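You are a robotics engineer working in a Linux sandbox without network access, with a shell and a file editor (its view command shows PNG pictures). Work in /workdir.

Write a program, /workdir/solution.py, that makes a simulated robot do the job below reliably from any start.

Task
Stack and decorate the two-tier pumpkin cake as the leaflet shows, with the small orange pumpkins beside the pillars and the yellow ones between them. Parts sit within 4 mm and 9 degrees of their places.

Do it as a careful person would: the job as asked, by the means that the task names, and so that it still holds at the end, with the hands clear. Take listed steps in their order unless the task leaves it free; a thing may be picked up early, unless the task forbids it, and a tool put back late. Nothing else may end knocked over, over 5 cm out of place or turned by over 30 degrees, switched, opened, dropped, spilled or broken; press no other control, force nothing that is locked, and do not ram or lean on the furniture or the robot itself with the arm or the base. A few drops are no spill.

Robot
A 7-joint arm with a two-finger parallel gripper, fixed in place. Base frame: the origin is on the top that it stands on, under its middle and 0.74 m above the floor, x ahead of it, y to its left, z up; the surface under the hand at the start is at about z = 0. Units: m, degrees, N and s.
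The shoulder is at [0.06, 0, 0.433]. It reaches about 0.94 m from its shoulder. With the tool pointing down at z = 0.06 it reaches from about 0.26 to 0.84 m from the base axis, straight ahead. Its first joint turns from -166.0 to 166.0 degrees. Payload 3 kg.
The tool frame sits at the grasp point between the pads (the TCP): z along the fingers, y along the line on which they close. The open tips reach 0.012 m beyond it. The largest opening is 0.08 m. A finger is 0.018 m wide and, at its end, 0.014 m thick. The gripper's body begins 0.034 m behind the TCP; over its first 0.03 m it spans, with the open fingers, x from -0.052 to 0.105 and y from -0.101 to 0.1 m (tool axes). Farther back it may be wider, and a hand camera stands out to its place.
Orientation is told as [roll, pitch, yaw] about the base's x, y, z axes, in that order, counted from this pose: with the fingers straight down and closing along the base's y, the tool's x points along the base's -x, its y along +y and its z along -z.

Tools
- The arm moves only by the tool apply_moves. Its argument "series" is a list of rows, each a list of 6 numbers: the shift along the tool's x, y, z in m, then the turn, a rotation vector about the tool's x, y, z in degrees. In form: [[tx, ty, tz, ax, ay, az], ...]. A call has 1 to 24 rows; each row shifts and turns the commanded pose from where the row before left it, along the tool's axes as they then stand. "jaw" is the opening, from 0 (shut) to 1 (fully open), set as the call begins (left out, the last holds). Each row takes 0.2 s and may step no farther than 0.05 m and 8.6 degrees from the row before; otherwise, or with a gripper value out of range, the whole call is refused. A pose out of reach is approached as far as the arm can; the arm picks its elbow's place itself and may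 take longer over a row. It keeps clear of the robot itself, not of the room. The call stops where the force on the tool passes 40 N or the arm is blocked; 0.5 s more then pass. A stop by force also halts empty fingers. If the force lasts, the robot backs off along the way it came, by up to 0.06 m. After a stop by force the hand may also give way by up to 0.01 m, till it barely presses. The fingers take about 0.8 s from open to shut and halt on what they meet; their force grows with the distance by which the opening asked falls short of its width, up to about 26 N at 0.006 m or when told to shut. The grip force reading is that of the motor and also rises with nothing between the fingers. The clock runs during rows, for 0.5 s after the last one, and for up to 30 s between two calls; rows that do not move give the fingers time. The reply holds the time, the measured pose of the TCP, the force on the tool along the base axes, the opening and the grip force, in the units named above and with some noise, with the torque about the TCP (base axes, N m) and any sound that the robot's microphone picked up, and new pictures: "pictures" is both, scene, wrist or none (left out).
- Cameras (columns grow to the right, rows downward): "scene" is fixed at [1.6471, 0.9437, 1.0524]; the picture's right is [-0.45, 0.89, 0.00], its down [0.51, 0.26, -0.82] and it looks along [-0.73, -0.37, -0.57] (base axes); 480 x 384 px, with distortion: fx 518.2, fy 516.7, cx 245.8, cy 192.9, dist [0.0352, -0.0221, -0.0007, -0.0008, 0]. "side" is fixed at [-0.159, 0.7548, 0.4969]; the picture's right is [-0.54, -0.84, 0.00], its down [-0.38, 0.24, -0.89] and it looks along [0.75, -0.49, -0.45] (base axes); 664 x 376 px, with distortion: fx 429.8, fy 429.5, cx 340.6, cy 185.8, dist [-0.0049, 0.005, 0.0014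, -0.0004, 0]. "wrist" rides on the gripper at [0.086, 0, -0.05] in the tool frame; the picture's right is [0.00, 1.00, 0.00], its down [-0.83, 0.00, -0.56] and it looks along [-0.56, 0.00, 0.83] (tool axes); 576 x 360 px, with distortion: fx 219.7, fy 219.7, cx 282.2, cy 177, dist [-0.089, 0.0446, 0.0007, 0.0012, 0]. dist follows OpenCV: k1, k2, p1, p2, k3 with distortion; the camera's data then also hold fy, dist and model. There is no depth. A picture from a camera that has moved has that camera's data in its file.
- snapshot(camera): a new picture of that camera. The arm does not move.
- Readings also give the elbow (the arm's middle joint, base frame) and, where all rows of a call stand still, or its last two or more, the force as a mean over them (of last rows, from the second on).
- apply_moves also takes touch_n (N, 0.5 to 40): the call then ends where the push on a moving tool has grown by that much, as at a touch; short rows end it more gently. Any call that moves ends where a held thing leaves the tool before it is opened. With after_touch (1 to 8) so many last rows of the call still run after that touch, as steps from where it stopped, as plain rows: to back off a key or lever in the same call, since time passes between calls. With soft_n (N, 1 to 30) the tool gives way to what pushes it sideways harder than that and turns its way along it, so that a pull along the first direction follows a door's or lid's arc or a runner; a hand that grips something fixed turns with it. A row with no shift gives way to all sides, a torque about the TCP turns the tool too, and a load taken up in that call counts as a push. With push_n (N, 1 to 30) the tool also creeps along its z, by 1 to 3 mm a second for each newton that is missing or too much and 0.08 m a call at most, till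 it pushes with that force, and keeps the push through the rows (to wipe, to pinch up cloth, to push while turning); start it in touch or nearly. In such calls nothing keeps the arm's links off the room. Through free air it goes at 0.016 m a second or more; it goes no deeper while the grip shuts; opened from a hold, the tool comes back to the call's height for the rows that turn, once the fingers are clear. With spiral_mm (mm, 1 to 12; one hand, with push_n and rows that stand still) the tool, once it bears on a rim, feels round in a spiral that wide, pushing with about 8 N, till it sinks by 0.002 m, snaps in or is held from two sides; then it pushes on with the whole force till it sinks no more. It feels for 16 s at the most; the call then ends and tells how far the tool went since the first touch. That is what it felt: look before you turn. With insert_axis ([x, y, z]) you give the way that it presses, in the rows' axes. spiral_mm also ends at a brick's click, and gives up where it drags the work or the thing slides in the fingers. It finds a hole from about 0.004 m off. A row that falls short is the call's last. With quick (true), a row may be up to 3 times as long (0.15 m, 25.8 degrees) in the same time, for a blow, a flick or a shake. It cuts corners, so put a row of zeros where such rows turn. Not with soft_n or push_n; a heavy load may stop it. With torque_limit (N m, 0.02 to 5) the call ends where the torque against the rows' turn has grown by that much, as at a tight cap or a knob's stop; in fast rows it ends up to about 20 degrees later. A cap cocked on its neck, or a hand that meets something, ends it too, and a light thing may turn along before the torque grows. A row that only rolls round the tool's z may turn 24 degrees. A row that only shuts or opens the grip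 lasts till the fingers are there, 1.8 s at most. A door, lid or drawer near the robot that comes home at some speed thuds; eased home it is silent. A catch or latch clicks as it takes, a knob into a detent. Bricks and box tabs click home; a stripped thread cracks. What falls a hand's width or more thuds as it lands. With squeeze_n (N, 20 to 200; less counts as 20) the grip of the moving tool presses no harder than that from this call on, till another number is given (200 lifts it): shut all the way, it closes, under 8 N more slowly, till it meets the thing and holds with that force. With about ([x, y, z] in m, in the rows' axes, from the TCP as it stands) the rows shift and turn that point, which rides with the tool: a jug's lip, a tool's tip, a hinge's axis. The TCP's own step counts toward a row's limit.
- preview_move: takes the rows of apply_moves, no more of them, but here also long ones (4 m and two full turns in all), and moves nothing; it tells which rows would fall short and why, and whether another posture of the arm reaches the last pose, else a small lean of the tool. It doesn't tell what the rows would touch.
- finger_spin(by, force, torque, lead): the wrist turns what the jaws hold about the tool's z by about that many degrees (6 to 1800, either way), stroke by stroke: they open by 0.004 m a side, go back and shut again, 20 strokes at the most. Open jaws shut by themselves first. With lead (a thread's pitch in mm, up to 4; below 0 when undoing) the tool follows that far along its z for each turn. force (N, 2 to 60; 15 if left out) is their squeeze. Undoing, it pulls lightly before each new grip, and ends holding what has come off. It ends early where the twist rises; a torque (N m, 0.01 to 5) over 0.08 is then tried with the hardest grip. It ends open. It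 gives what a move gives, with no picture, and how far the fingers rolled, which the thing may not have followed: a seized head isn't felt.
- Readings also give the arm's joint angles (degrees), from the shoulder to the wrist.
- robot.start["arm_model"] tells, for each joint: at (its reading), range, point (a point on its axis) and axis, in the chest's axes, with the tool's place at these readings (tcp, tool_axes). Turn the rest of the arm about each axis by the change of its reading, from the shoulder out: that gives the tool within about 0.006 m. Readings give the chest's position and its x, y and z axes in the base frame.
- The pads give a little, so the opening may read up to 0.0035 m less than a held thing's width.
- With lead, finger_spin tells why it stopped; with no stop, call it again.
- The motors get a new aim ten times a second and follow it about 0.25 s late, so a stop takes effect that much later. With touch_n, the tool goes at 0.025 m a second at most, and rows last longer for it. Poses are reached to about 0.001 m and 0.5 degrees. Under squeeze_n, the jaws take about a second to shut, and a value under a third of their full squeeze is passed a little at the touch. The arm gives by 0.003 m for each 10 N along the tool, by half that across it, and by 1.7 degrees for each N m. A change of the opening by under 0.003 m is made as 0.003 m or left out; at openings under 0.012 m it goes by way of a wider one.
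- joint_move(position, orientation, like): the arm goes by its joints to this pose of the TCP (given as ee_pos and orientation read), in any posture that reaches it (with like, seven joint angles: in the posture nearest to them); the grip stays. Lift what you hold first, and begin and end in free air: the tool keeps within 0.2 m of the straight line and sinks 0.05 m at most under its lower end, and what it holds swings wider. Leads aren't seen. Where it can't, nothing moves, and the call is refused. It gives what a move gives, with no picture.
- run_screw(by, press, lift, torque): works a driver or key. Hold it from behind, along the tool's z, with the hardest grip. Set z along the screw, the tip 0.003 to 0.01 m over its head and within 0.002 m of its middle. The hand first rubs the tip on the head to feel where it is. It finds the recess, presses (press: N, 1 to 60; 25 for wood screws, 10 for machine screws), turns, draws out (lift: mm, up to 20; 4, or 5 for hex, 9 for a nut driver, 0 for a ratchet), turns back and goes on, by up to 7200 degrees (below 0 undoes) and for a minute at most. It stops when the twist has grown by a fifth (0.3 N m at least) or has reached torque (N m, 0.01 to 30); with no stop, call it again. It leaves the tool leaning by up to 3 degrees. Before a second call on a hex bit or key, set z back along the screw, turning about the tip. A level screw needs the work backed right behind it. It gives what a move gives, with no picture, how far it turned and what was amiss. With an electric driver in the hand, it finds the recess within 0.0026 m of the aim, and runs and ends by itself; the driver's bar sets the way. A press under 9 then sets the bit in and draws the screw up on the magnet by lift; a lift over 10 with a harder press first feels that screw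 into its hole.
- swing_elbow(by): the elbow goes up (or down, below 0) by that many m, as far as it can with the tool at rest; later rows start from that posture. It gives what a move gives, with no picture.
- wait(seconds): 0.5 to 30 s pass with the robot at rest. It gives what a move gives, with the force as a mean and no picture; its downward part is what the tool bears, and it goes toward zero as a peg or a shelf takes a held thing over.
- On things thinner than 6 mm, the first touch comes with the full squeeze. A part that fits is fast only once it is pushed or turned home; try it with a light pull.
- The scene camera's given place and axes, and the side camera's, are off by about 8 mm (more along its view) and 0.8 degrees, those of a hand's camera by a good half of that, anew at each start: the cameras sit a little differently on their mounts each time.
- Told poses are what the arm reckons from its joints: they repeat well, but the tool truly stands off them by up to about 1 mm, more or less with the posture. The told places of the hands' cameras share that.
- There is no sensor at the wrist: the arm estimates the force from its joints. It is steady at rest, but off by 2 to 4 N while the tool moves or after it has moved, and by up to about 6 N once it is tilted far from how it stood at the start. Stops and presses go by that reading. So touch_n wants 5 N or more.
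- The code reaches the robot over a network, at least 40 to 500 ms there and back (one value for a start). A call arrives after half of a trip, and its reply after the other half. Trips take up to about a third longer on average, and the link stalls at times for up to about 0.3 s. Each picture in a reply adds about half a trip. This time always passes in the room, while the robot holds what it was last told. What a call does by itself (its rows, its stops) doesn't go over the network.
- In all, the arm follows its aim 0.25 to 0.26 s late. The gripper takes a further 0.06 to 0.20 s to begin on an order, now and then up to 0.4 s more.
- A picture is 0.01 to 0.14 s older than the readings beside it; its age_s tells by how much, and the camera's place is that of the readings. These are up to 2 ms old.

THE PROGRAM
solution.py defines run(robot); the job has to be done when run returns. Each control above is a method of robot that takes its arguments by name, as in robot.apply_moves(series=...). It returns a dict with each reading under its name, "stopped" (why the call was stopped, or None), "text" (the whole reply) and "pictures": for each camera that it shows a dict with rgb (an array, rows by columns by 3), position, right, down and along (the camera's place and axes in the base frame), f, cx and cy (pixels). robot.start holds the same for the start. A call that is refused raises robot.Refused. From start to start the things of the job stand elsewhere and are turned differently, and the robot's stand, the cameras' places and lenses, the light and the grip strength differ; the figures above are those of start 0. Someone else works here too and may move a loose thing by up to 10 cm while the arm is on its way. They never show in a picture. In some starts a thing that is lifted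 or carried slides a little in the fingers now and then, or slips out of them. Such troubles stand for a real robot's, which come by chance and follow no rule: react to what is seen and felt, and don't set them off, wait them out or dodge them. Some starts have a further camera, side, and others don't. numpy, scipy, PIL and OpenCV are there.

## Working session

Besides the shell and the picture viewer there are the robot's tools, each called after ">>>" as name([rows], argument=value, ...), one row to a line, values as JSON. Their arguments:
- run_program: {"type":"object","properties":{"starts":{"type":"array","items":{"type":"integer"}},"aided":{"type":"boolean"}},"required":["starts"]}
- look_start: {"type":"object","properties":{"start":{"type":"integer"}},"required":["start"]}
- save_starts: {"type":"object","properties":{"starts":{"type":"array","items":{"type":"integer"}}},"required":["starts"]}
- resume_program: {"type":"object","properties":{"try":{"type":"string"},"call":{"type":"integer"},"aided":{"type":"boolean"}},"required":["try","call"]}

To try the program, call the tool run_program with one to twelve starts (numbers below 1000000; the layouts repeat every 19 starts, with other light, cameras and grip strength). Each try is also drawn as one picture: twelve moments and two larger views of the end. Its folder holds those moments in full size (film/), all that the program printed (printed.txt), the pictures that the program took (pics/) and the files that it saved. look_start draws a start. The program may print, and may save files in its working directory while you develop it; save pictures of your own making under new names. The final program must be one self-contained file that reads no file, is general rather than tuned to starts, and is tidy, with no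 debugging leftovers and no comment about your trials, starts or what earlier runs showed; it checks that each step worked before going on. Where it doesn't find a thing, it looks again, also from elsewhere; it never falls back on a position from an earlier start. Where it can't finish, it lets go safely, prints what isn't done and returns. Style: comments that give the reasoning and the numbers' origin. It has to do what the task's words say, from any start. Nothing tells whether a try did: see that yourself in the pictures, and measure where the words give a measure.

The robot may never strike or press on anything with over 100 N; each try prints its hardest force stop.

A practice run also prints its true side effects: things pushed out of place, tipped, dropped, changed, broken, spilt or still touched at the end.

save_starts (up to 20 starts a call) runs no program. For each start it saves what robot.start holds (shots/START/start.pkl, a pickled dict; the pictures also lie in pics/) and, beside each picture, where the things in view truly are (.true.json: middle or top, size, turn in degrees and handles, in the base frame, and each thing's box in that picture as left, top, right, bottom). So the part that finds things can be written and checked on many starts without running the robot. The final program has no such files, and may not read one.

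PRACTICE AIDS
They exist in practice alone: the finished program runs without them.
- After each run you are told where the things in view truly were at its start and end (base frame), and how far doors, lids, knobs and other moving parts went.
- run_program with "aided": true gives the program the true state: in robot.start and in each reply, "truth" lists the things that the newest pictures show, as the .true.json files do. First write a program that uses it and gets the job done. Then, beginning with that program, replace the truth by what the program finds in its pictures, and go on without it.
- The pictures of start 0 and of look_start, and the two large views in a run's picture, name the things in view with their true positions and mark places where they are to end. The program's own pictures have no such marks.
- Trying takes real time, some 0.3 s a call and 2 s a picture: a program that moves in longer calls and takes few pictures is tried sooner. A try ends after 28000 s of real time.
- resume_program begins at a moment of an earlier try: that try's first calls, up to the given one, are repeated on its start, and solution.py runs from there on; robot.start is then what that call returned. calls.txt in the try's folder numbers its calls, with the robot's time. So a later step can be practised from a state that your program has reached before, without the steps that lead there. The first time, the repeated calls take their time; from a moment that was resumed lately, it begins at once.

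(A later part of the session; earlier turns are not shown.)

```bash
cd /workdir; cat runs/033_start0/solution.py | tail -90; cat dev/e0.py; cat dev/debug.py; cat dev/mkr.sh dev/mk.sh; cat dev/w.py
```

```text
            dq=Ji@e+(g-Ji@(J@g))*(it<60)
            dq*=min(1,0.3/np.abs(dq).max())
            q=np.clip(q+np.degrees(dq),s.lo+1,s.hi-1)
        return q if np.linalg.norm(e)<1e-3 else None
def seed(p,R):
    az=np.degrees(np.arctan2(p[1],p[0]-0.06)); f=R[:,1]; yaw=np.degrees(np.arctan2(-f[0],f[1]))
    q7=(az-yaw+225)%360-225
    return np.array([az,15,0,125,0,45,q7])
def jm(a,p,R,like=None):
    p=np.array(p,float)
    q=a.kin.ik(p,R,seed(p,R) if like is None else like)
    if q is None: raise RuntimeError(f'NO IK {p} {rpy(R)}')
    try: a.r=a.robot.joint_move(position=[float(x) for x in p],orientation=[float(x) for x in rpy(R)],like=[float(x) for x in q])
    except a.robot.Refused as e: print('refused',e); return False
    a.cmd=(p,R)
    print('jm',np.round(p,4),'err',np.round((a.p-p)*1e3,1),'deg',np.round(np.degrees(Rot.from_matrix(a.R@R.T).as_rotvec()),1),'like',np.round(q),'q',a.r['joint angles'],'fk err',np.round((a.kin.fk(np.array(a.r['joint angles']))[0]-a.p)*1e3,1),'F',a.r['contact_force'],'t',a.r['clock'],a.r['stopped'])
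    return True
def campose(target,R,d): return np.array(target)-R@ALONG*d-R@CAM

def jaw(a,w,n=4,**kw):
    a.r=a.robot.apply_moves(series=[[0]*6]*n,jaw=w/0.08,**kw)
    if a.verbose or w==0: print('jaw',w,'->',a.r['grip_width'],a.r['grip_force'],a.r['ee_pos'],a.r['orientation'],'F',a.r['contact_force'],a.r['moment'],a.r['clock'])
def tr(a,name):
    for c in ('scene','side'):
        r=a.robot.snapshot(camera=c); t=[(t['centre'],t['yaw'],t['tilt'],t['foot_top_z']) for t in r['truth'] if name in t['name']]
        if t: print('TRUTH',name,t); return t
def az(d): return np.array([np.cos(np.radians(d)),np.sin(np.radians(d)),0])
Z=np.array([0,0,1.])

def side_tool(phi,th,sg):
    t=np.radians(th); e=az(phi); u=-(np.cos(t)*e+np.sin(t)*Z); n=-np.sin(t)*e+np.cos(t)*Z
    y=sg*n
    return np.stack([np.cross(y,u),y,u],1),u,n
def anyik(k,p,R,n=40):
    rng=np.random.default_rng(0); out=[]
    for i in range(n):
        q=seed(p,R); q[2]=rng.uniform(-60,60); q[4]=rng.uniform(-150,150); q[5]=rng.uniform(0,150); q[6]=rng.uniform(-200,110)
        pref=q.copy(); pref[2]=0
        q=k.ik(p,R,q,w=np.array([0,0,2,0,0,0,0]),pref=pref)
        if q is not None and not any(np.abs(q-o).max()<15 for o in out): out.append(q)
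    return out
def trw(a,tag,name='small cake'):
    a.snap(tag=tag); d=pickle.load(open(f's{a.n-1:03d}_{tag}.pkl','rb'))
    print('   TRUTH',tag,[(t['centre'],t['yaw'],t['tilt'],t['foot_top_z']) for t in d['truth'] if name in t['name']],'w',a.r['grip_width'],a.r['grip_force'],'F',a.r['contact_force'],a.r['moment'])
def thmin(zr,w,o,floor):
    for th in np.arange(0,60,0.25):
        t=np.radians(th)
        if zr+w/2*np.cos(t)+(0.012-o)*np.sin(t)>=floor+np.interp(th,[0,5,15,25,35,45,55],[0.1,0.0968,0.0867,0.0735,0.0588,0.0422,0.03]): return th
class Tier:
    def __init__(s,a,phi=151,floor=0.0145):
        s.a=a; s.T=np.array([0.757,0.209,0]); s.phi=phi; s.e=az(phi); s.floor=floor
    def pose(s,al,sh,w,o,th=None):
        al=np.radians(al); L=0.098-sh
        rim=s.T+(-0.03+L*np.cos(al))*s.e+(0.052+L*np.sin(al))*Z
        th=thmin(rim[2],w,o,s.floor) if th is None else th
        R,u,n=side_tool(s.phi,th,1)
        return rim+w/2*n-(0.012-o)*u,R
def begin(robot):
    a=Arm(robot); st=pickle.load(open('/workdir/shots/0/start.pkl','rb')); a.kin=Kin(st); return a
def trs(a,tag,T,e):
    a.snap(tag=tag); d=pickle.load(open(f's{a.n-1:03d}_{tag}.pkl','rb'))
    t=[t for t in d['truth'] if 'small cake' in t['name']]
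    if not t: print(tag,'unseen'); return
    t=t[0]; c=np.array(t['centre']); al=np.radians(t['tilt']); c=c-0.021*(np.cos(al)*Z-np.sin(al)*e)
    u=a.R[:,2]; tip=a.p+0.012*u
    print(f"{tag:8s} shift {(c-T)@e*1e3:5.1f} side {(c-T)@np.cross(Z,e)*1e3:4.1f} z {c[2]*1e3:5.1f} tilt {t['tilt']} yaw {t['yaw']} tip r {(c-tip)@u*1e3:5.1f} w {a.r['grip_width']} f {a.r['grip_force']} err {np.round((a.p-a.cmd[0])*1e3,1)}",[l for l in a.r['text'].split('\n') if ':' not in l or 'sound' in l])
def preshift(a,T,yaw,S):
    g=az(yaw); R=tool(yaw,0); z=0.076*Z
    jaw(a,0.08); a.go(a.p+0.1*Z)
    jm(a,T-0.04*g+z+0.12*Z,R)
    a.go(T-0.04*g+z+0.04*Z,R,step=0.02); a.go(T-0.04*g+z,R,step=0.008)
    a.go(T+(S-0.0325)*g+z,R,step=0.003); a.go(T-0.035*g+z,R); a.go(T-0.035*g+z+0.12*Z,R)
    return T+S*g
def run(robot):
    a=begin(robot)
    T=np.array([0.757,0.209,0]); phi=151; sg=1; e=az(phi); floor=0.0135; C=T; g=0.0028
    def pose(al,s,w,o,th=None):
        al=np.radians(al); L=0.098-s
        rim=T+(-0.03+L*np.cos(al))*e+(0.052+L*np.sin(al))*Z
        th=th or thmin(rim[2],w,o,floor); print('   th',th)
        R,u,n=side_tool(phi,th,sg)
        return rim+w/2*n-(0.012-o)*u,R
    trs(a,'a7',C,e)
    jaw(a,g,1); trs(a,'g',C,e)
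    for al,w,th in ((12,0.008,None),(17,0.006,None),(21,0.005,None),(24,0.004,24),(27,0.004,21),(31,0.005,18)):
        a.go(*pose(al,0.008,w,0.011,th),step=0.002,turn=1,jaw=g/0.08); trs(a,f'a{al}',C,e)
    p,R=a.cmd
    a.go(p+0.02*Z,side_tool(phi,5,sg)[0],step=0.005,turn=2,jaw=g/0.08); trs(a,'lift',C,e)
    a.go(p+0.1*Z,side_tool(phi,0,sg)[0],step=0.006,turn=2,jaw=g/0.08); jaw(a,g,5); trs(a,'level',C,e)
    jaw(a,g,24); trs(a,'level',C,e)
def scoop_pose(T,az,reach,height,pitch):
    R=sideways(az,pitch); return at_height(T+reach*heading(az),height)+R@[0,0.04,0.005],R
def setup(robot,mount,B):
    arm=Arm(robot); az=azimuth_of(-arm.R[:,2]); e=heading(az); B=np.array(B); _S['job']=Job(robot); _S['job'].arm=arm
    def rep(tag,sq=0.0):
        pic=_pic(arm); t=[t for t in arm.reply['truth'] if t['name']=='small cake tier'][0]
        a=np.radians(t['tilt']); ax=np.cos(a)*UP-np.sin(a)*e; c=t['centre']-0.021*ax
        f=fit_tier(View(pic,np.array(mount)/1e3,[posed(b,arm.p,arm.R) for b in finger_balls(arm.width)]),c,ax,sq)
        if f: c,ax=f[:2]
        d=c-B; h=arm.p-arm.R@[0,arm.width/2,0.005]; pitch=np.degrees(np.arcsin(-arm.R[2,2]))
        print(tag,'' if f else 'nofit','al %.1f z %.1f tilt %.1f'%(-d@e*1e3,d[2]*1e3,np.degrees(np.arcsin(-ax@e))),'| heel %.1f %.1f p %.1f'%((h-B)@e*1e3,h[2]*1e3,pitch),'rel %.1f'%(np.linalg.norm(h-c-((h-c)@ax)*ax)*1e3),arm.force,arm.width,arm.squeeze,t['yaw'])
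    return arm,az,e,rep,(lambda *s: scoop_pose(B,az,*s))
def series(robot,arm,w,n=22,**k):
    arm.reply=robot.apply_moves(series=[[0.0003,0,0,0,0,0]],jaw=w/0.08,**k); t0=arm.reply['clock']; out=['%.1f/%.1f'%(arm.width*1e3,arm.squeeze)]; ims=[]
    for i in range(n):
        r=robot.snapshot(camera='wrist'); im=r['pictures']['wrist']['rgb']; ims.append(im[235:300:2,170:420]); 
        t=[t for t in r['truth'] if t['name']=='small cake tier'][0]
        out.append('%d,%d'%(t['centre'][1]*1e3+.5,t['tilt']))
    arm.stay(); out.append('%.1f/%.1f'%(arm.width*1e3,arm.squeeze)); print(w,*out,'dt %.2f'%((arm.reply['clock']-t0-0.8)/n)); cv2.imwrite('ser%d.png'%(w*1e4),np.vstack(ims)[...,::-1])
class Mon:
    """finger position from snapshots"""
    def __init__(s,robot,arm):
        s.r,s.arm=robot,arm; s.c=385 if arm.width>0.07 else 360; s.ref=s.im(); s.w0=arm.width; s.x0=s.pos(s.ref); s.k=None
    def im(s): return s.r.snapshot(camera='wrist')['pictures']['wrist']['rgb'].astype(np.float32)
    def pos(s,im):
        r=cv2.matchTemplate(im[285:325,320:440],s.ref[285:325,s.c:s.c+50],cv2.TM_SQDIFF)[0]; i=min(max(r.argmin(),1),len(r)-2)
        return i+0.5*(r[i-1]-r[i+1])/(r[i-1]-2*r[i]+r[i+1])
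    def cal(s,w):
        s.arm.jaws(w); s.arm.stay(); s.k=(s.arm.width-s.w0)/(s.pos(s.im())-s.x0)
    def close(s,w,n=8):
        a=s.arm; a.reply=s.r.apply_moves(series=[[0.0002,0,0,0,0,0]],jaw=w/0.08); st=a.reply['stopped']; o=['%.1f/%.1f'%(a.width*1e3,a.squeeze)]
        o+=['%.1f'%((s.w0+s.k*(s.pos(s.im())-s.x0))*1e3) for i in range(n)]
        a.reply=s.r.apply_moves(series=[[-0.0002,0,0,0,0,0]]); print('ask %.1f:'%(w*1e3),*o,'| %.1f/%.1f'%(a.width*1e3,a.squeeze),(st or '')[:20],(a.reply['stopped'] or '')[:20])


# ---- development wrapper (not part of the final program)
import pickle, sys, time, traceback, warnings
np.set_printoptions(suppress=True, precision=1, linewidth=200)
_log = open('log.txt', 'w'); _all = open('all.txt', 'w'); _S = dict(n=0, calls=0, job=None, truth={})
def L(*a):
    j = _S['job']; print('%5.0f c%d' % (j.arm.reply['clock'], _S['calls']), *a, file=_log, flush=True)
class _Counted:
    def __init__(s, r): s._r = r; s.start = r.start; s.Refused = r.Refused
    def __getattr__(s, n):
        f = getattr(s._r, n)
        def g(**k):
            r = f(**k); _S['calls'] += 1
            if n != 'snapshot': print(_S['calls'], n[:5], len(k.get('series', [])), 'jaw %.4f' % (k['jaw'] * .08) if 'jaw' in k else '', r['clock'], r['ee_pos'], r['orientation'], r['contact_force'], r['grip_width'], r['grip_force'], (r.get('stopped') or '')[:40], file=_all, flush=True)
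            if r.get('stopped'): L('   STOP', n, r['stopped'][:70], r.get('contact_force'))
            for key in ('sound', 'sounds'):
                if r.get(key): L('   SOUND', r[key])
            return r
        return g
_pic = Arm.picture
def _picture(self):
    pic = _pic(self); f = sys._getframe(1); names = []
    while f: names.append(f.f_code.co_name); f = f.f_back
    tag = [n for n in names if n not in ('view', 'look_at', 'w', '<genexpr>', '<lambda>')][0].replace('_', '')
    j = _S['job']; d = dict(pic); del d['rgb']
    d.update(ee_pos=self.p, R=self.R, truth=self.reply.get('truth'), w=self.width, tag=tag, mount=j.mount, png=cv2.imencode('.png', pic['rgb'])[1],
             held=j.held and ((j.held.kind.name, j.held.tip, j.held.axis) if isinstance(j.held, Grip) else tuple(j.held)))
    pickle.dump(d, open(f"s{_S['n']:03d}_{tag}.pkl", 'wb')); _S['n'] += 1; _S['now'] = d['truth'] or []
    for t in _S['now']:
        if t['name'] in ('large cake tier', 'cake leaflet', 'tier board', 'decoration board', 'small cake tier'):
            o = _S['truth'].get(t['name']); _S['truth'][t['name']] = t
            if o and t['name'] != 'small cake tier' and (np.abs(np.array(o['centre']) - t['centre']).max() > 0.0015 or abs(wrap(o['yaw'] - t['yaw'])) > 1.5):
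                L('   CHANGE', t['name'], o['centre'], o['yaw'], '->', t['centre'], t['yaw'])
    return pic
Arm.picture = _picture
_NM = {'pillar': 'cake pillar', 'orange pumpkin': 'small sugar pumpkin', 'yellow pumpkin': 'small sugar pumpkin', 'large pumpkin': 'large sugar pumpkin', 'cinnamon stick': 'cinnamon stick'}
def _near(kind, p):
    c = [t for t in _S.get('now', []) if t['name'] == _NM[kind.name]]
    return min(c, key=lambda t: np.linalg.norm(np.array(t['centre']) - p)) if c else None
def _inhand(j):
    g = j.held; k = g.kind; m = j.arm.p + j.arm.R @ (g.tip + g.axis * (k.top - k.foot) / 2); t = _near(k, m)
    return t and (j.arm.R.T @ (t['centre'] - m) * 1e3, t['tilt'])
def _tier(j):
    t = _S['truth'].get('small cake tier'); return t and (t['centre'], t['yaw'], t['tilt'])
def _placed(j, r, place):
    h = j.table.cake.hole(place) if place.ring else at_height(j.table.cake.middle, 0.2); t = _near(place.kind, h)
    return t and ((t['centre'] - h)[:2] * 1e3, t['foot_top_z'], t['tilt'])
_after = dict(
    glance=lambda j, r: (j.table.cake, j.table.leaflet), overview=lambda j, r: (j.table.cake.middle * 1e3, j.table.leaflet.middle * 1e3, [len(p) for p in j.table.patches]),
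    calibrate=lambda j, r: (j.mount * 1e3, j.table.cake.middle * 1e3, round(j.table.cake.yaw, 1)), locate_cake=lambda j, r: (j.table.cake.middle * 1e3, round(j.table.cake.yaw, 1)),
    look_at_boards=lambda j, r: ([k.name for k in j.missing()], len(j.table.waiting), j.table.tier is not None, 'pics', _S['n']),
    pick=lambda j, r, k: (k.name, j.arm.width, np.round(j.arm.q)), come_over=lambda j, r, p: (_inhand(j), np.round(j.arm.q)), enters=lambda j, r, *a: r or None or 'MISS',
    set_in=_placed, measure_tier=lambda j, r: ((j.table.tier - j.table.board.middle) * 1e3, round(j.table.board.yaw, 1), _tier(j)),
    sight_held_tier=lambda j, r: (j.held.middle * 1e3, j.held.axis * 57.3, round(j.held.offset), j.arm.width, j.arm.squeeze, _tier(j), np.round(j.arm.q)),
    stack_tier=lambda j, r: _tier(j), put_back=lambda j, r: '', back_off=lambda j, r: '')
def _wrap(name, after):
    f = getattr(Job, name)
    def w(self, *a, **k):
        try: r = f(self, *a, **k)
        except Trouble as e:
            if not getattr(e, 'told', 0): e.told = 1; L('TROUBLE in', name, e, 'pic', _S['n'] - 1); print('TROUBLE', name, e)
            raise
        try: s = after(self, r, *a)
        except Exception as e: s = repr(e)
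        if s is not True: L(name, *(s if isinstance(s, tuple) else [s]))
        return r
    setattr(Job, name, w)
for _n, _a in _after.items():
    if hasattr(Job, _n): _wrap(_n, _a)
def run(robot):
    _S['job'] = job = Job(_Counted(robot)); t0 = time.process_time()
    job.run(); L('END cpu %.0f' % (time.process_time() - t0))
for _n in ('PILLAR', 'ORANGE', 'YELLOW', 'LARGE', 'STICK'): _S[globals()[_n].name] = _n
Kind.__repr__ = lambda k: _S[k.name]
def _save(name):
    f = getattr(Job, name)
    def w(self, *a):
        with np.printoptions(precision=7, threshold=99999, suppress=True):
            open(f"state{_S['calls']:03d}_{name}.txt", 'w').write(repr(dict(table=vars(self.table), mount=self.mount, calibrated=self.calibrated, held=self.held, origin=self.origin)))
        return f(self, *a)
    setattr(Job, name, w)
for _n in ('add_part', 'stack_tier', 'take_tier', 'set_in', 'survey', 'sight_held_tier'): _save(_n)
def restore(robot, text):
    _S['job'] = job = Job(_Counted(robot)); s = eval(text, dict(globals(), array=np.array))
    vars(job.table).update(s.pop('table')); vars(job).update(s); return job
def tr(robot, name='small cake tier'):
    for c in ('wrist', 'scene'):
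        o = [t for t in robot.snapshot(camera=c)['truth'] if t['name'] == name]
        if o: return o[0]
# mkr.sh statefile script
cd /workdir; (echo "STATE='''"; cat $1; echo "'''.strip()") > dev/_state.py; sh dev/mk.sh dev/debug.py dev/_state.py $2
cd /workdir; cat src/p1_arm.py src/p0_kit.py src/p2_plan.py src/p3_see.py src/p4_job.py src/p5_run.py "$@" > solution.py; python -m py_compile solution.py
import sys; sys.path.insert(0,'/workdir/dev')
from lib import *
from lay import things
class Rb: pass
def world(s,done=True):
    t=things(s); rb=Rb(); rb.start=start(s); arm=Arm(rb); pl=Planner(arm); w=Table()
    C=t.get('large cake tier',[dict(centre=[0.474,-0.184,0],yaw=135)])[0]; cy=C['yaw']-180
    w.cake=Disc(at_height(C['centre'],0),wrap(cy+30)); T=t['small cake tier'][0]; w.tier=at_height(T['centre'],0); w.board=Pose(w.tier,wrap(T['yaw']-90))
    for n,k in (('cake pillar',PILLAR),('small sugar pumpkin',ORANGE)): w.holders+=[(k,at_height(u['centre'],0)) for u in t[n]]
    for n,k in (('large sugar pumpkin',LARGE),('cinnamon stick',STICK)): w.waiting+=[(k,at_height(u['centre'],0)) for u in t[n]]
    w.filled=set(PLACES)
    L=t['cake leaflet'][0]; yaw=L['yaw']+90
    w.leaflet=Pose(at_height(L['centre'],0)-0.078*heading(yaw),yaw)
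    return w,pl
def state(f,s):
    rb=Rb(); rb.start=start(s); pl=Planner(Arm(rb)); d=eval(open(f).read(),dict(globals(),array=np.array)); w=Table(); vars(w).update(d['table']); return w,pl
def why(ob,balls):
    best=(9,)
    for i in range(len(ob.drums)):
        o=Obstacles(floor=-9); o.drums=ob.drums[i:i+1]; o.boxes=[]; g=o.gap(balls)
        if g<best[0]: best=(g,'r%.0f'%(ob.drums[i][2]*1e3),o)
    for i in range(len(ob.boxes)):
        o=Obstacles(floor=-9); o.boxes=ob.boxes[i:i+1]; g=o.gap(balls)
        if g<best[0]: best=(g,'box',o)
    g=(balls[:,2]-balls[:,3]).min()-ob.floor
    return '%3.0f%-4s'%(best[0]*1e3,best[1])+'f%3.0f'%(g*1e3)
```

View /workdir/start0/pics/000_scene.png

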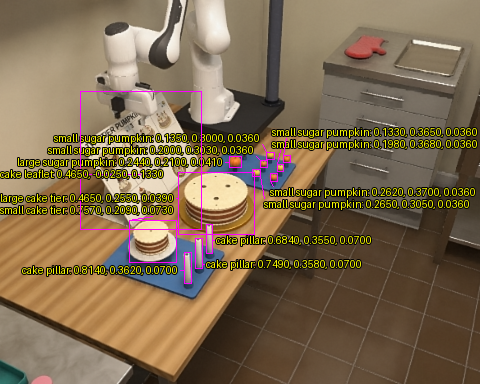

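```bash
cd /workdir; ls runs | wc -l; for f in $(ls runs/*/all.txt); do python3 - "$f" <<'E'
import sys,re
f=sys.argv[1]; m=0
for l in open(f):
    p=l.rsplit(']',1)[1].split()
    try:
        w,g=float(p[0]),float(p[1])
        if w>0.005: m=max(m,g)
    except: pass
if m>18: print(f.split('/')[1],m)
E
done | awk '{split($1,a,"start"); s=a[2]+0; if($2>m[s])m[s]=$2} END{for(k in m)printf "%s:%s ",k,m[k]; print ""}'; ls runs | sed -n '40,140p' | tr '\n' ' '; cat dev/e.py; tail -25 runs/033_start0/printed.txt | cut -c1-200
```

```text
134

038_start0 039_start0 040_start0 041_start0 042_start0 043_start0 044_start0 045_start0 046_start0 047_start0 048_start0 049_start0 050_start0 051_start0 052_start0 053_start0 054_start0 055_start0 056_start0 057_start0 058_start0 059_start0 060_start0 061_start0 062_start0 063_start0 064_start0 065_start0 066_start1 066_start10 066_start11 066_start12 066_start2 066_start3 066_start4 066_start5 066_start6 066_start7 066_start8 066_start9 067_start9 068_start9 069_start9 070_start9 071_start9 072_start9 073_start9 074_start9 075_start0 076_start0 077_start0 078_start9 079_start9 080_start0 080_start9 081_start11 081_start9 082_start9 083_start9 084_start0 084_start9 085_start0 086_start0 087_start0 088_start0 089_start0 090_start0 091_start0 092_start0 092_start11 092_start12 092_start2 092_start5 092_start9 093_start0 094_start0 095_start0 096_start0 097_start0 098_start0 099_start11 100_start0 101_start11 102_start11 103_start11 104_start11 105_start0 105_start11 106_start0 107_start2 108_start2 109_start2 110_start0 111_start0 112_start0 BITE=0.015; PITCH=20
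def rim_pose(middle,pedestal,az,tilt,opening,pitch=PITCH,out=0.0,down=0.0):
    e=heading(az); lever=PEDESTAL_RADIUS+(middle-pedestal)@e+PLATE_RADIUS; t=np.radians(tilt)
    rim=at_height(middle,PEDESTAL_TOP)+(PLATE_RADIUS+out+lever*(np.cos(t)-1))*e+(lever*np.sin(t)-down)*UP
    R=sideways(az,pitch); return rim+R@[0,opening/2,BITE-0.012],R
def rim_ways(table):
    for az in [135]:
        off=wrap(az-table.board.yaw-60,120)
        P=lambda *a,**k: rim_pose(table.tier,table.board.middle,az,*a,**k)
        poses=[P(0,0.08,32,out=0.016,down=-0.1),P(0,0.08,32,out=0.016,down=0.003),P(0,0.08,28,down=0.003),P(20,0.08),P(22,0.004,24)]
        yield Way(0.0,poses,[hand_balls(0.08)]*4+[hand_balls(0.004)],(az,off))
def run(robot):
    job=restore(robot,STATE); arm,table=job.arm,job.table
    arm.jaws(FULL_OPENING,squeeze_n=200); job.measure_tier()
    ob=table.obstacles(skip=table.board.middle,floor=0.0)
    way=job.plan(rim_ways(table),ob,'tier',least=-0.006); az,off=way.note; print('az',az,off,way.cost,way.q); e=heading(az)
    job.travel(way); arm.align(*way.poses[1])
    def rep(tag):
        pic=arm.picture(); t=[t for t in arm.reply['truth'] if t['name']=='small cake tier'][0]
        a=np.radians(t['tilt']); ax=np.cos(a)*UP-np.sin(a)*e; c=t['centre']-0.021*ax
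        f=fit_tier(View(pic,job.mount,[posed(b,arm.p,arm.R) for b in finger_balls(arm.width)]),c,ax)
        if f: c,ax=f[:2]
        print(tag,'' if f else 'nofit','al %.1f z %.1f tilt %.1f'%((c-table.board.middle)@e*1e3,c[2]*1e3,np.degrees(np.arcsin(-ax@e))),'mid',arm.R.T@(c-arm.p)*1e3,'ax',(arm.R.T@ax*57.3)[[0,2]],arm.force,arm.width,arm.squeeze,t['yaw'],t['tilt'])
        return c
    c=rep('start'); mid=at_height(c,0); ped=table.board.middle+mid-table.tier
    P=lambda *a,**k: rim_pose(mid,ped,az,*a,**k)
    arm.align(*P(0,0.08,28,down=0.003)); rep('under')
    for t,pi in ((0,28),(5,25),(10,23),(15,21),(20,20)): arm.move(*P(t,0.08,pi),step=0.003,turn=1)
    rep('tipped')
    for w,t,pi in ((0.07,20,20),(0.06,20,20),(0.05,20,20),(0.04,20,20),(0.03,20,20),(0.02,21,22),(0.012,22,23)):
        arm.jaws(w); arm.move(*P(t,w,pi),step=0.003)
        if w in (0.05,0.03,0.012): rep('w')
    arm.move(*P(22,0.008,24)); arm.jaws(0.0); rep('shut')
    p=arm.aim[0]
    arm.move(p+0.015*UP,sideways(az,18),step=0.002,turn=1); rep('lift')
    arm.move(p+0.05*UP,sideways(az,8),step=0.004,turn=1); rep('lift')
    arm.move(p+0.14*UP,sideways(az,8),step=0.01); rep('high')
    for i in range(3): robot.wait(seconds=8); rep('wait')
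a7       shift -13.2 side  0.2 z  54.2 tilt 8 yaw -177.0 tip r  49.9 w 0.0126 f 0.0 err [0. 0. 0.] []
g        shift -14.6 side  0.6 z  54.2 tilt 8 yaw -178.0 tip r  51.4 w 0.009 f 15.4 err [0.2 0.  0.5] []
   th 33.5
a12      shift -11.6 side  0.7 z  56.3 tilt 10 yaw -177.0 tip r  54.1 w 0.0068 f 18.3 err [ 1.4 -0.8  0.1] []
   th 29.0
a17      shift -10.3 side  0.2 z  57.8 tilt 16 yaw -176.0 tip r  56.4 w 0.005 f 10.4 err [ 0.7 -0.2 -0.1] []
   th 25.25
a21      shift -11.2 side  0.1 z  59.3 tilt 20 yaw -175.0 tip r  58.1 w 0.004 f 4.1 err [ 0.3 -0.  -0.6] []
   th 24
go [0.7112 0.2344 0.0908] err mm [ 0.4 -0.6 -0.6] deg [ 0.3 -0.4 -0.2] F [1.4, -4.4, -3.0] M [0.08, -0.02, -0.02] w 0.0025 25.8 q [  36   56   -8   96 -103   50 -118] t 195.5 stopped in row 3: the hel
a24      shift -11.5 side  0.5 z  58.7 tilt 23 yaw -175.0 tip r  58.6 w 0.0025 f 25.8 err [0. 0. 0.] []
   th 21
a27      shift -13.3 side -0.5 z  63.7 tilt 23 yaw -175.0 tip r  58.2 w 0.0022 f 25.7 err [ 0.1 -0.3 -0.8] []
   th 18
a31      shift -17.0 side  0.3 z  73.3 tilt 20 yaw -175.0 tip r  58.2 w 0.0022 f 26.2 err [-0.4  0.5 -0.3] []
lift     shift -22.0 side -1.0 z 107.2 tilt 7 yaw -177.0 tip r  58.5 w 0.0022 f 26.2 err [-0.   0.5 -0.1] []
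level    shift -21.7 side -0.1 z 194.0 tilt 3 yaw -177.0 tip r  57.4 w 0.0022 f 26.0 err [-0.3  0.2 -0.6] []
level    shift -21.7 side -0.1 z 194.0 tilt 3 yaw -177.0 tip r  57.4 w 0.0022 f 26.1 err [-0.3  0.2 -0.6] []
```

```bash
cd /workdir; cat src/p3_see.py | sed -n 1,200p
```

```text
# ------------------------------------------------------------------------------------ seeing

def ramp(x, low, high):
    return np.clip((x - low) / (high - low), 0, 1)


def circle(radius, z, count=12):
    a = np.linspace(0, 2 * np.pi, count, endpoint=False)
    return np.c_[radius * np.cos(a), radius * np.sin(a), np.full(count, z)]


class View:
    """A picture as maps of colour and shade, blank where `hidden` (groups of balls) is in the way.

    Colours are judged by warmth, (R - B) / (R + B), which doesn't change with the light's
    strength: blue boards -0.3, white 0.05, icing 0.15, wood 0.3, sponge 0.5, sugar pumpkins 0.65.
    """

    def __init__(self, picture, mount=np.zeros(6), hidden=()):
        self.told = np.array(picture['position']), np.array([picture[k] for k in ('right', 'down', 'along')]).T
        self.focal, self.centre = np.array([picture['f'], picture['fy']]), np.array([picture['cx'], picture['cy']])
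        self.distortion = np.array(picture['dist'], float)
        self.remount(mount)
        rgb = cv2.GaussianBlur(picture['rgb'].astype(np.float32), (0, 0), 0.6) + 2
        for balls in hidden:
            corners = (balls[:, None, :3] + balls[:, None, 3:] * np.vstack([self.axes.T, -self.axes.T])).reshape(-1, 3)
            outline = self.pixels(corners)
            outline = cv2.convexHull(outline[np.isfinite(outline[:, 0])].astype(np.int32))
            cv2.fillConvexPoly(rgb, outline, (np.nan,) * 3)
        red, green, blue = np.moveaxis(rgb, 2, 0)
        grey, warmth = rgb.mean(axis=2), (red - blue) / (red + blue)
        neutral = ramp(warmth, -0.12, -0.04) * ramp(warmth, 0.28, 0.21)
        self.maps = {
            'blue': ramp(warmth, -0.05, -0.15), 'warm': ramp(warmth, 0.02, 0.14),
            'vivid': ramp(warmth, 0.40, 0.50), 'neutral': neutral,
            'pale': neutral * ramp(grey / np.nanpercentile(grey, 85), 0.5, 0.7),
            'red': ramp(green / red, 0.72, 0.60),               # orange 0.5, sponge 0.55, yellow 0.8
            'shade': -np.log(grey) / 0.5,                       # a hole is at least 0.5 darker in the log
            # Linear in the picture's values, so that a blurred edge stays in its place.
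            'gloom': -grey, 'sugar': 0.6 * red - blue * 1.4, 'cinnamon': red - blue, 'bluish': blue - red,
            'sponge': red * 0.7 - green}

    def remount(self, mount):
        """`mount`: how far the camera sits off its told place and axes (rad), in its own axes."""
        origin, axes = self.told
        self.origin, self.axes = origin + axes @ mount[:3], axes @ Rotation.from_rotvec(mount[3:]).as_matrix()

    def pixels(self, points):
        """Column and row; NaN behind the camera and far outside the lens's field."""
        local = (np.asarray(points) - self.origin) @ self.axes
        depth = np.where(local[..., 2] > 0.4 * np.linalg.norm(local, axis=-1), local[..., 2], np.nan)
        x, y = local[..., 0] / depth, local[..., 1] / depth
        k1, k2, p1, p2, k3 = self.distortion
        rr = x * x + y * y
        k = 1 + rr * (k1 + rr * (k2 + rr * k3))
        return np.stack([x * k + 2 * p1 * x * y + p2 * (rr + 2 * x * x),
                         y * k + p1 * (rr + 2 * y * y) + 2 * p2 * x * y], axis=-1) * self.focal + self.centre

    def read(self, name, pixels):
        pixels = np.nan_to_num(pixels, nan=-9.0)
        return map_coordinates(self.maps[name], [pixels[..., 1], pixels[..., 0]], order=1, cval=np.nan)


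# A pattern is a list of terms: the map is to be higher by `enough` on the inner points than on the
# outer ones. A point is (x, y, z) from the thing's foot, and then, for the outlines of round things,
# an offset (level, upward) across the line of sight.
Term = namedtuple('Term', 'map inner outer enough', defaults=(None, 1.0))


def across(z, radius, count=10):
    """Points on a circle that faces the camera."""
    return np.c_[np.zeros((count, 2)), np.full(count, z), circle(radius, 0, count)[:, :2]]


def along(heights, offsets=(0.0,)):
    """Points on an upright line, or to both sides of it."""
    return np.array([[0, 0, z, s, 0] for z in heights for s in offsets])


def match(view, pattern, poses):
    """How well the pattern fits at each pose (x, y, yaw), from 0 to 1: the product of its terms."""
    scores = np.ones(len(poses))

    def mean(name, points, poses):
        c, s = np.cos(np.radians(poses[:, 2:])), np.sin(np.radians(poses[:, 2:]))
        x, y, z = points[:, :3].T
        world = np.stack([poses[:, :1] + c * x - s * y, poses[:, 1:2] + s * x + c * y, z + 0 * c], axis=-1)
        if points.shape[1] == 5:
            sight = unit(world - view.origin)
            level = unit(np.cross(sight, UP) + 1e-9)
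            world = world + points[:, 3:4] * level + points[:, 4:5] * np.cross(level, sight)
        values = view.read(name, view.pixels(world))
        seen = np.isfinite(values).sum(axis=1)
        return np.where(seen >= 0.3 * len(points), np.nansum(values, axis=1) / seen.clip(1), np.nan)

    for name, inner, outer, enough in pattern:
        alive = np.flatnonzero(scores > 0.05)
        for some in np.array_split(alive, len(alive) // 4000 + 1):
            contrast = mean(name, inner, poses[some]) - (0 if outer is None else mean(name, outer, poses[some]))
            scores[some] *= np.tanh(1.5 * np.nan_to_num(contrast).clip(0) / enough) / np.tanh(1.5)
    return scores


def grid(middle, reach, step, yaws=(0.0,)):
    ticks = np.arange(-round(reach / step), round(reach / step) + 1) * step
    return np.stack(np.meshgrid(middle[0] + ticks, middle[1] + ticks, yaws), axis=-1).reshape(-1, 3)


def search(view, pattern, poses, step, turn=0.0, least=0.25, spacing=0.03, count=1):
    """The best poses that lie `spacing` apart, each refined; a list of (place, yaw, score)."""
    scores, found = match(view, pattern, poses), []
    while len(found) < count and len(scores) and scores.max() > 0.6 * least:
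        pose = poses[scores.argmax()]
        scores[np.hypot(*(poses[:, :2] - pose[:2]).T) < spacing] = 0
        for fraction in (0.5, 0.25):
            near = grid(pose, 2 * fraction * step, fraction * step, pose[2] + np.unique(turn * fraction * np.arange(-2, 3)))
            fits = match(view, pattern, near)
            pose = near[fits > 0.98 * fits.max() - 1e-9].mean(axis=0)
        if fits.max() > least:
            found.append((at_height(pose, 0), pose[2], fits.max()))
    return sorted(found, key=lambda f: -f[2])


def fit_edges(view, name, outline, spreads, span):
    """Moves a model till its edges lie where the map falls most steeply outward.

    outline(x) gives pixels and outward normals for the offsets x, whose likely sizes are `spreads`.
    Returns x and the share of the edge points that found their edge, or (None, 0).
    """
    spreads = np.array(spreads)
    x = np.zeros(len(spreads))
    for span in (span, min(span, 3.0), 2.0):
        pixels, normals = outline(x)
        steps = np.arange(-span - 1.5, span + 1.6, 0.25)
        profiles = view.read(name, pixels[:, None] + steps[:, None] * normals[:, None])
        seen = np.isfinite(profiles).all(axis=1)
        if seen.sum() < 0.4 * len(seen):
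            return None, 0.0
        falls = -gaussian_filter1d(profiles[seen], 2, order=1)[:, 6:-6]
        peaks = falls.max(axis=1)
        top = (falls - 0.7 * peaks[:, None]).clip(0) * (np.abs(np.arange(falls.shape[1]) - falls.argmax(axis=1)[:, None]) < 8)
        offsets = top @ steps[6:-6] / (top.sum(axis=1) + 1e-9)
        clear = peaks > max(0.6, 0.2 * np.median(peaks))        # 0.6 a quarter pixel is twice the grain
        slopes = np.stack([((outline(x + 0.1 * s)[0] - pixels) * normals).sum(axis=1)[seen] / 0.1
                           for s in np.diag(spreads)], axis=1)
        change, tolerance = np.zeros(len(x)), span
        for _ in range(8):
            weights = clear / (1 + ((offsets - slopes @ change) / tolerance) ** 2) ** 2 / 0.5 ** 2
            change = np.linalg.solve(slopes.T * weights @ slopes + np.eye(len(x)),
                                     slopes.T * weights @ offsets - x / spreads)
            tolerance = max(1.0, 0.7 * tolerance)
        x = x + change * spreads
    return x, np.mean(clear & (np.abs(offsets - slopes @ change) < 1.2))


def edge_normals(pixels, beside, beyond):
    """Outward normals, given a second pixel on each edge and one outside it."""
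    normals = unit((beside - pixels) @ [[0, 1], [-1, 0]])
    return normals * np.sign((normals * (beyond - pixels)).sum(axis=1, keepdims=True))


COMPASS = circle(1, 0, 28)[:, :2]


def fit_body(view, name, cloud, moves, spread):
    """The outline of a convex body, which may be off by `spread` along each of the vectors `moves`.

    Returns the shift, or None if the picture doesn't show that outline there in about its size.
    """
    pixels = view.pixels(cloud)
    if not np.isfinite(pixels).all():
        return None
    extremes = cloud[(pixels @ COMPASS.T).argmax(axis=0)]
    size = np.ptp(pixels, axis=0).min() / 2
    scale = view.focal[0] / np.linalg.norm(cloud.mean(axis=0) - view.origin)
    x, share = fit_edges(view, name, lambda x: (view.pixels(extremes + x[1:] @ moves) + x[0] * COMPASS, COMPASS),
                         [1.0] + [spread] * len(moves), np.clip(spread * scale, 2.0, max(2.5, size)))
    return x[1:] @ moves if share > 0.65 and abs(x[0]) < 0.8 + 0.15 * size else None


LEVEL = np.eye(3)[:2]


def fit_hole(view, middle, radius, spread=0.002):
    """A dark round hole near `middle`, at that height."""
    shift = fit_body(view, 'gloom', middle + circle(radius, 0, 72), LEVEL, spread)
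    return None if shift is None else middle + shift


def find_hole(view, middle, radius, reach):
    pattern = [Term('shade', circle(0.4 * radius, middle[2], 5), circle(radius + 0.0018, middle[2]))]
    for place, _, _ in search(view, pattern, grid(middle, reach, radius / 2), radius / 2, least=0.55):
        return fit_hole(view, at_height(place, middle[2]), radius)
    return None


# ------------------------------------------------------------------------- finding the things
```

```bash
cd /workdir; ls runs/*/all.txt | tr '\n' ' '; ls runs/092_start9 | head -20 | tr '\n' ' '; sed -n 200,430p src/p3_see.py
```

```text
runs/093_start0/all.txt runs/094_start0/all.txt runs/095_start0/all.txt runs/096_start0/all.txt runs/097_start0/all.txt runs/098_start0/all.txt runs/099_start11/all.txt runs/100_start0/all.txt runs/101_start11/all.txt runs/102_start11/all.txt runs/103_start11/all.txt runs/104_start11/all.txt runs/105_start0/all.txt runs/105_start11/all.txt runs/106_start0/all.txt runs/107_start2/all.txt runs/108_start2/all.txt runs/109_start2/all.txt runs/110_start0/all.txt runs/111_start0/all.txt runs/112_start0/all.txt calls.txt film film.png log.txt pics printed.txt s000_overview.pkl s001_calibrate.pkl s002_calibrate.pkl s003_calibrate.pkl s004_calibrate.pkl s005_lookatboards.pkl s006_lookatboards.pkl s007_lookatboards.pkl s008_pick.pkl s009_comeover.pkl s010_setin.pkl s011_pick.pkl s012_comeover.pkl s013_setin.pkl 
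def belly(kind):
    """The height of a pumpkin's middle in its holder, and half its height without the stem."""
    top = kind.top - (0.004 if kind is not LARGE else 0.0)
    return (kind.holder + top) / 2, (top - kind.holder) / 2


def part_cloud(kind):
    """What gives a part's outline, as it stands in its holder, and the map that shows it."""
    if kind is PILLAR:
        return 'gloom', circle(PILLAR_MOUTH, kind.top, 72)
    if kind is STICK:
        return 'cinnamon', np.vstack([circle(kind.radius, z, 48) for z in (kind.holder, kind.top)])
    middle, half = belly(kind)
    return 'sugar', np.vstack([circle(kind.radius * np.cos(a), middle + half * np.sin(a), 48)
                               for a in np.linspace(-1.5, 1.5, 25)])


def part_pattern(kind):
    if kind is PILLAR:
        shaft = np.linspace(0.05, 0.11, 4)
        return [Term('shade', circle(0.002, kind.top, 4), circle(0.0065, kind.top, 8)),
                Term('neutral', along(shaft), along(shaft, (-0.012, 0.012))),
                Term('blue', circle(0.016, kind.holder - 0.008, 8), None, 0.6)]
    if kind is STICK:
        return [Term('warm', along((0.038, 0.044, 0.05), (-0.001, 0.001)), across(0.044, 0.011)),
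                Term('blue', along((0.035, 0.045), (-0.008, 0.008)))]
    middle = belly(kind)[0]
    return [Term('vivid', across(middle, 0.65 * kind.radius), across(middle, 1.3 * kind.radius))]


def find_parts(view, kind, poses, count):
    """Parts of that shape in their holders; a list of (kind, place)."""
    name, cloud = part_cloud(kind)
    found = []
    for place, _, _ in search(view, part_pattern(kind), poses, 0.003, least=0.75, spacing=0.02, count=count + 2):
        shift = fit_body(view, name, cloud + place, LEVEL, 0.003)
        if shift is None or any(apart(place + shift, other) < 0.015 for _, other in found):
            continue
        if kind in (ORANGE, YELLOW):
            skin = view.pixels(place + shift + circle(0.008, belly(kind)[0] + 0.005))
            found.append((ORANGE if np.nanmedian(view.read('red', skin)) > 0.5 else YELLOW, place + shift))
        else:
            found.append((kind, place + shift))
    return found[:count]


def on_blue(view, poses):
    """The poses that have a blue board around them."""
    return poses[match(view, [Term('blue', circle(0.03, BOARD_TOP, 8))], poses) > 0.3]


CAKE_PATTERN = [Term('pale', np.vstack([circle(r, CAKE_TOP) for r in (0.06, 0.095)]), circle(0.122, CAKE_TOP, 24)),
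                Term('vivid', circle(0.115, 0.004, 24), None, 0.3)]     # the gold board shows on the near side
TIER_PATTERN = [Term('pale', circle(0.03, PEDESTAL_TOP + TIER_HEIGHT, 8)),
                Term('pale', circle(0.061, PEDESTAL_TOP + PLATE_THICKNESS, 16), circle(0.08, PEDESTAL_TOP, 16), 0.7),
                Term('blue', circle(0.09, 0.03, 16), None, 0.6)]


def cake_marks(filled):
    """The dark round marks of the large tier: (place, height, radius) of empty holes and pillar mouths."""
    return [(p, PILLAR_TOP, PILLAR_MOUTH) if p in filled else (p, CAKE_TOP, PILLAR_HOLE if p.kind is PILLAR else PICK_HOLE)
            for p in PLACES if p.kind is PILLAR or p not in filled]


def sight_marks(view, cake, filled, reach=0.004):
    """Where the picture shows those marks: {place: point}."""
    points = {place: find_hole(view, at_height(cake.hole(place), z), radius, reach) for place, z, radius in cake_marks(filled)}
    return {place: point for place, point in points.items() if point is not None}


def find_cake(view, near, reach, filled):
    """The large tier: roughly by its outline, then by its marks and the pumpkins on it."""
    unturned = Disc(np.zeros(3), 0.0)
    marks = [(at_height(unturned.hole(place), z), radius) for place, z, radius in cake_marks(filled)]
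    pattern = [Term('shade', np.vstack([p + circle(0.4 * r, 0, round(r / 0.0015)) for p, r in marks]),
                    np.vstack([p + circle(r + 0.002, 0, round(r / 0.001)) for p, r in marks]))]
    pumpkins = [unturned.hole(place) + 0.01 * UP for place in filled if place.kind is not PILLAR]
    if pumpkins:
        pattern.append(Term('vivid', np.vstack([p + circle(0.006, 0, 4) for p in pumpkins])))
    for rough, _, _ in search(view, CAKE_PATTERN[:1], grid(near, reach, 0.008), 0.008, least=0.5):
        for middle, yaw, _ in search(view, pattern, grid(rough, 0.015, 0.003, np.arange(0, 360, 4)), 0.003, 4):
            seen = sight_marks(view, Disc(middle, yaw), filled, 0.006)
            if len(seen) >= 3:
                fit = least_squares(lambda x: np.ravel([(Disc(at_height(x, 0), x[2]).hole(place) - p)[:2] * 1e3
                                                        for place, p in seen.items()]), [*middle[:2], yaw], loss='soft_l1')
                return Disc(at_height(fit.x, 0), fit.x[2])
    return None


def find_tier(view, near, reach):
    """The small tier on its pedestal, seen from above: roughly by its plate, then by its hole."""
    for rough, _, _ in search(view, TIER_PATTERN, grid(near, reach, 0.008), 0.008, least=0.7):
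        hole = find_hole(view, at_height(rough, PEDESTAL_TOP + TIER_HEIGHT), PICK_HOLE, 0.014)
        return None if hole is None else at_height(hole, 0)
    return None


def calibrate(views, cakes, filled):
    """The camera's mount and the cake's pose that explain the marks in all views, and the misfit.

    `cakes`: the cake as each view shows it. The mount is told to about 5 mm and 0.5 degrees, each
    pose is off by about 0.4 mm on its own, and a mark is found to 0.15 pixels.
    """
    sightings = []
    for view, cake in zip(views, cakes):
        marks = sight_marks(view, cake._replace(yaw=cakes[0].yaw + wrap(cake.yaw - cakes[0].yaw, 120)), filled, 0.007)
        sightings.append((list(marks), [p[2] for p in marks.values()], view.pixels(list(marks.values()))))

    def errors(x):
        disc, parts = Disc(at_height(x[6:8], 0), x[8]), [x[:3] / 0.005, x[3:6] / 0.008, x[9:] / 0.0004]
        for view, (places, heights, pixels), own in zip(views, sightings, x[9:].reshape(-1, 3)):
            view.remount(x[:6])
            points = np.array([at_height(disc.hole(p), z) for p, z in zip(places, heights)])
            parts.append((view.pixels(points + own) - pixels).ravel() / 0.15)
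        return np.concatenate(parts)

    x = np.r_[np.zeros(6), cakes[0].middle[:2], cakes[0].yaw, np.zeros(3 * len(views))]
    fit = least_squares(errors, x, x_scale=np.r_[[0.001] * 8, 0.3, [0.001] * 3 * len(views)], loss='soft_l1', f_scale=2)
    return fit.x[:6], Disc(at_height(fit.x[6:8], 0), fit.x[8]), np.percentile(np.abs(fit.fun), 85)



def fit_tier(view, middle, axis, squashed=0.0):
    """The small tier seen from the side, by its layers, within 5 mm and 6 degrees of the guess.

    Returns the middle of its underside, its axis and the share of its height lost in a grip, or None.
    """
    to_camera = view.origin - middle
    front = unit(to_camera - (to_camera @ axis) * axis)
    frame = np.array([front, np.cross(axis, front), axis])
    tangent = np.arccos(min(1.0, TIER_RADIUS / (to_camera @ front)))
    # (angle from the front, height, 1 or -1 where the edge faces up or down and 0 on the silhouette)
    edges = np.array([(a, z, s) for z, s in CREAM_EDGES for a in 0.8 * tangent * np.linspace(-1, 1, 7)]
                     + [(s * tangent, z, 0) for z in SPONGE_HEIGHTS for s in (-1, 1)])
    angle, height, upward = edges.T[:, :, None]
    radial = np.c_[np.cos(angle), np.sin(angle), 0 * angle]
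    steps = 0, np.where(upward, np.cross(UP, radial), UP), np.where(upward, upward * UP, radial)
    span = max(2.0, 0.004 * view.focal[0] / (np.linalg.norm(to_camera) - TIER_RADIUS / 2))

    def axes(x):
        return Rotation.from_rotvec([x[3], x[4], 0]).as_matrix().T @ frame

    def outline(x):
        points = TIER_RADIUS * radial + (height - (squashed + x[5]) * (height - TIER_HEIGHT / 2)) * UP
        pixels, beside, beyond = (view.pixels(guess + x[:3] + (points + 0.001 * step) @ axes(x)) for step in steps)
        return pixels, edge_normals(pixels, beside, beyond)

    best, least = None, 0.75
    for guess in middle + 0.004 * np.vstack([np.zeros(3), frame[::-1], -frame[::-1]]):
        x, share = fit_edges(view, 'sponge', outline, [0.004] * 3 + [0.08] * 2 + [0.001 + squashed / 4], span)
        if share > least:
            best, least = (guess + x[:3], axes(x)[2], squashed + x[5]), share
    return best


def board_edges(margin, count):
    """Points `margin` outside the tier board's edges, from its pedestal, and their outward normals."""
    (x0, y0), (x1, y1) = TIER_BOARD
    xs, ys = np.linspace(x0 + 0.02, x1 - 0.02, count), np.linspace(y0 + 0.02, y1 - 0.02, count)
    rows = np.array([(x, y, 0, 0, s, 0) for y, s in ((y0, -1), (y1, 1)) for x in xs]
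                    + [(x, y, 0, s, 0, 0) for x, s in ((x0, -1), (x1, 1)) for y in ys])
    return rows[:, :3] + margin * rows[:, 3:] + BOARD_TOP * UP, rows[:, 3:]


def find_board(view, near):
    """The pedestal's place, and the azimuth from there toward the pillars' end of the board."""
    pattern = [Term('blue', board_edges(-0.012, 10)[0], board_edges(0.016, 10)[0])]
    for middle, yaw, _ in search(view, pattern, grid(near, 0.016, 0.008, np.arange(0, 360, 4)), 0.008, 4, least=0.6):
        points, normals = board_edges(0.0, 14)
        facing = normals @ turned('z', yaw).T @ (view.origin - middle) > (points * normals).sum(axis=1)
        points[facing, 2] = 0.0         # where the board's side shows, the blue ends on the table

        def outline(x):
            pixels, beside, beyond = (view.pixels(middle + at_height(x, 0) + (points + step) @ turned('z', yaw + x[2]).T)
                                      for step in (0, 0.001 * np.cross(normals, UP), 0.001 * normals))
            return pixels, edge_normals(pixels, beside, beyond)

        x, share = fit_edges(view, 'bluish', outline, [0.005, 0.005, 2.0], 6.0)
        if share > 0.6:
            return Pose(middle + at_height(x, 0), yaw + x[2])
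    return None


def on_leaflet(across, up):
    """Points on the leaflet's face, from the middle of its lower edge; it leans back along x."""
    return np.array([[s * np.sin(np.radians(LEAFLET_LEAN)), y, s * np.cos(np.radians(LEAFLET_LEAN))]
                     for y in across for s in up])


def find_leaflet(view, middle, near=None, least=0.8):
    """The middle of the leaflet's lower edge and its yaw. It is white on wood and faces the cake."""
    half, heights = LEAFLET_SIZE[0] / 2, np.linspace(0.02, 0.16, 6)
    row = np.linspace(-half + 0.02, half - 0.02, 16)
    pattern = [Term('neutral', on_leaflet(row, [0.014]), on_leaflet(row, [0]) - [0.014, 0, 0]),
               Term('neutral', on_leaflet([0.014 - half, half - 0.014], heights),
                    on_leaflet([-0.016 - half, half + 0.016], heights))]
    if near:
        poses = grid(near.middle, 0.036, 0.012, near.yaw + np.arange(-8, 9, 4))
    else:
        poses = grid(middle, 0.33, 0.012, np.arange(-32, 33, 4))
        poses[:, 2] += azimuth_of(poses[:, :2].T - middle[:2, None])
    for foot, yaw, _ in search(view, pattern, poses, 0.012, 4, least=least):
        return Pose(foot, yaw)
    return None


def blue_patches(view, middle):
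    """The two boards that flank the cake, each as the points of the table that it covers."""
    poses = grid(middle, 0.5, 0.02)
    side = round(len(poses) ** 0.5)
    blue = view.read('blue', view.pixels(poses + BOARD_TOP * UP)).reshape(side, side) > 0.5
    count, labels = cv2.connectedComponents(cv2.dilate(blue.astype(np.uint8), np.ones((2, 2))))
    patches = [poses[((labels == label) & blue).ravel()] for label in range(1, count)]
    patches = [p for p in patches if len(p) > 25 and apart(p.mean(axis=0), middle) < 0.45]
    return sorted(patches, key=len)[-2:]


def stands_in(view, kind, hole):
    """Whether the picture shows the part where it is when fully sunk into that hole."""
    rise = hole[2] - kind.sunk - kind.foot
    if kind is PILLAR:
        return find_hole(view, at_height(hole, kind.top + rise), PILLAR_MOUTH, 0.003) is not None
    if kind is STICK:
        heights = kind.top + rise - np.array([0.003, 0.008, 0.013])
        pattern = [Term('shade', along(heights, (-0.001, 0.001)), along(heights, (-0.008, 0.008)))]
    else:
        middle = belly(kind)[0] + rise
        pattern = [Term('vivid', across(middle, 0.65 * kind.radius), None),
                   Term('sugar', across(middle, 0.75 * kind.radius), across(middle, 1.3 * kind.radius), 40.0)]
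    return bool(search(view, pattern, grid(hole, 0.002, 0.002), 0.001, least=0.7))
```

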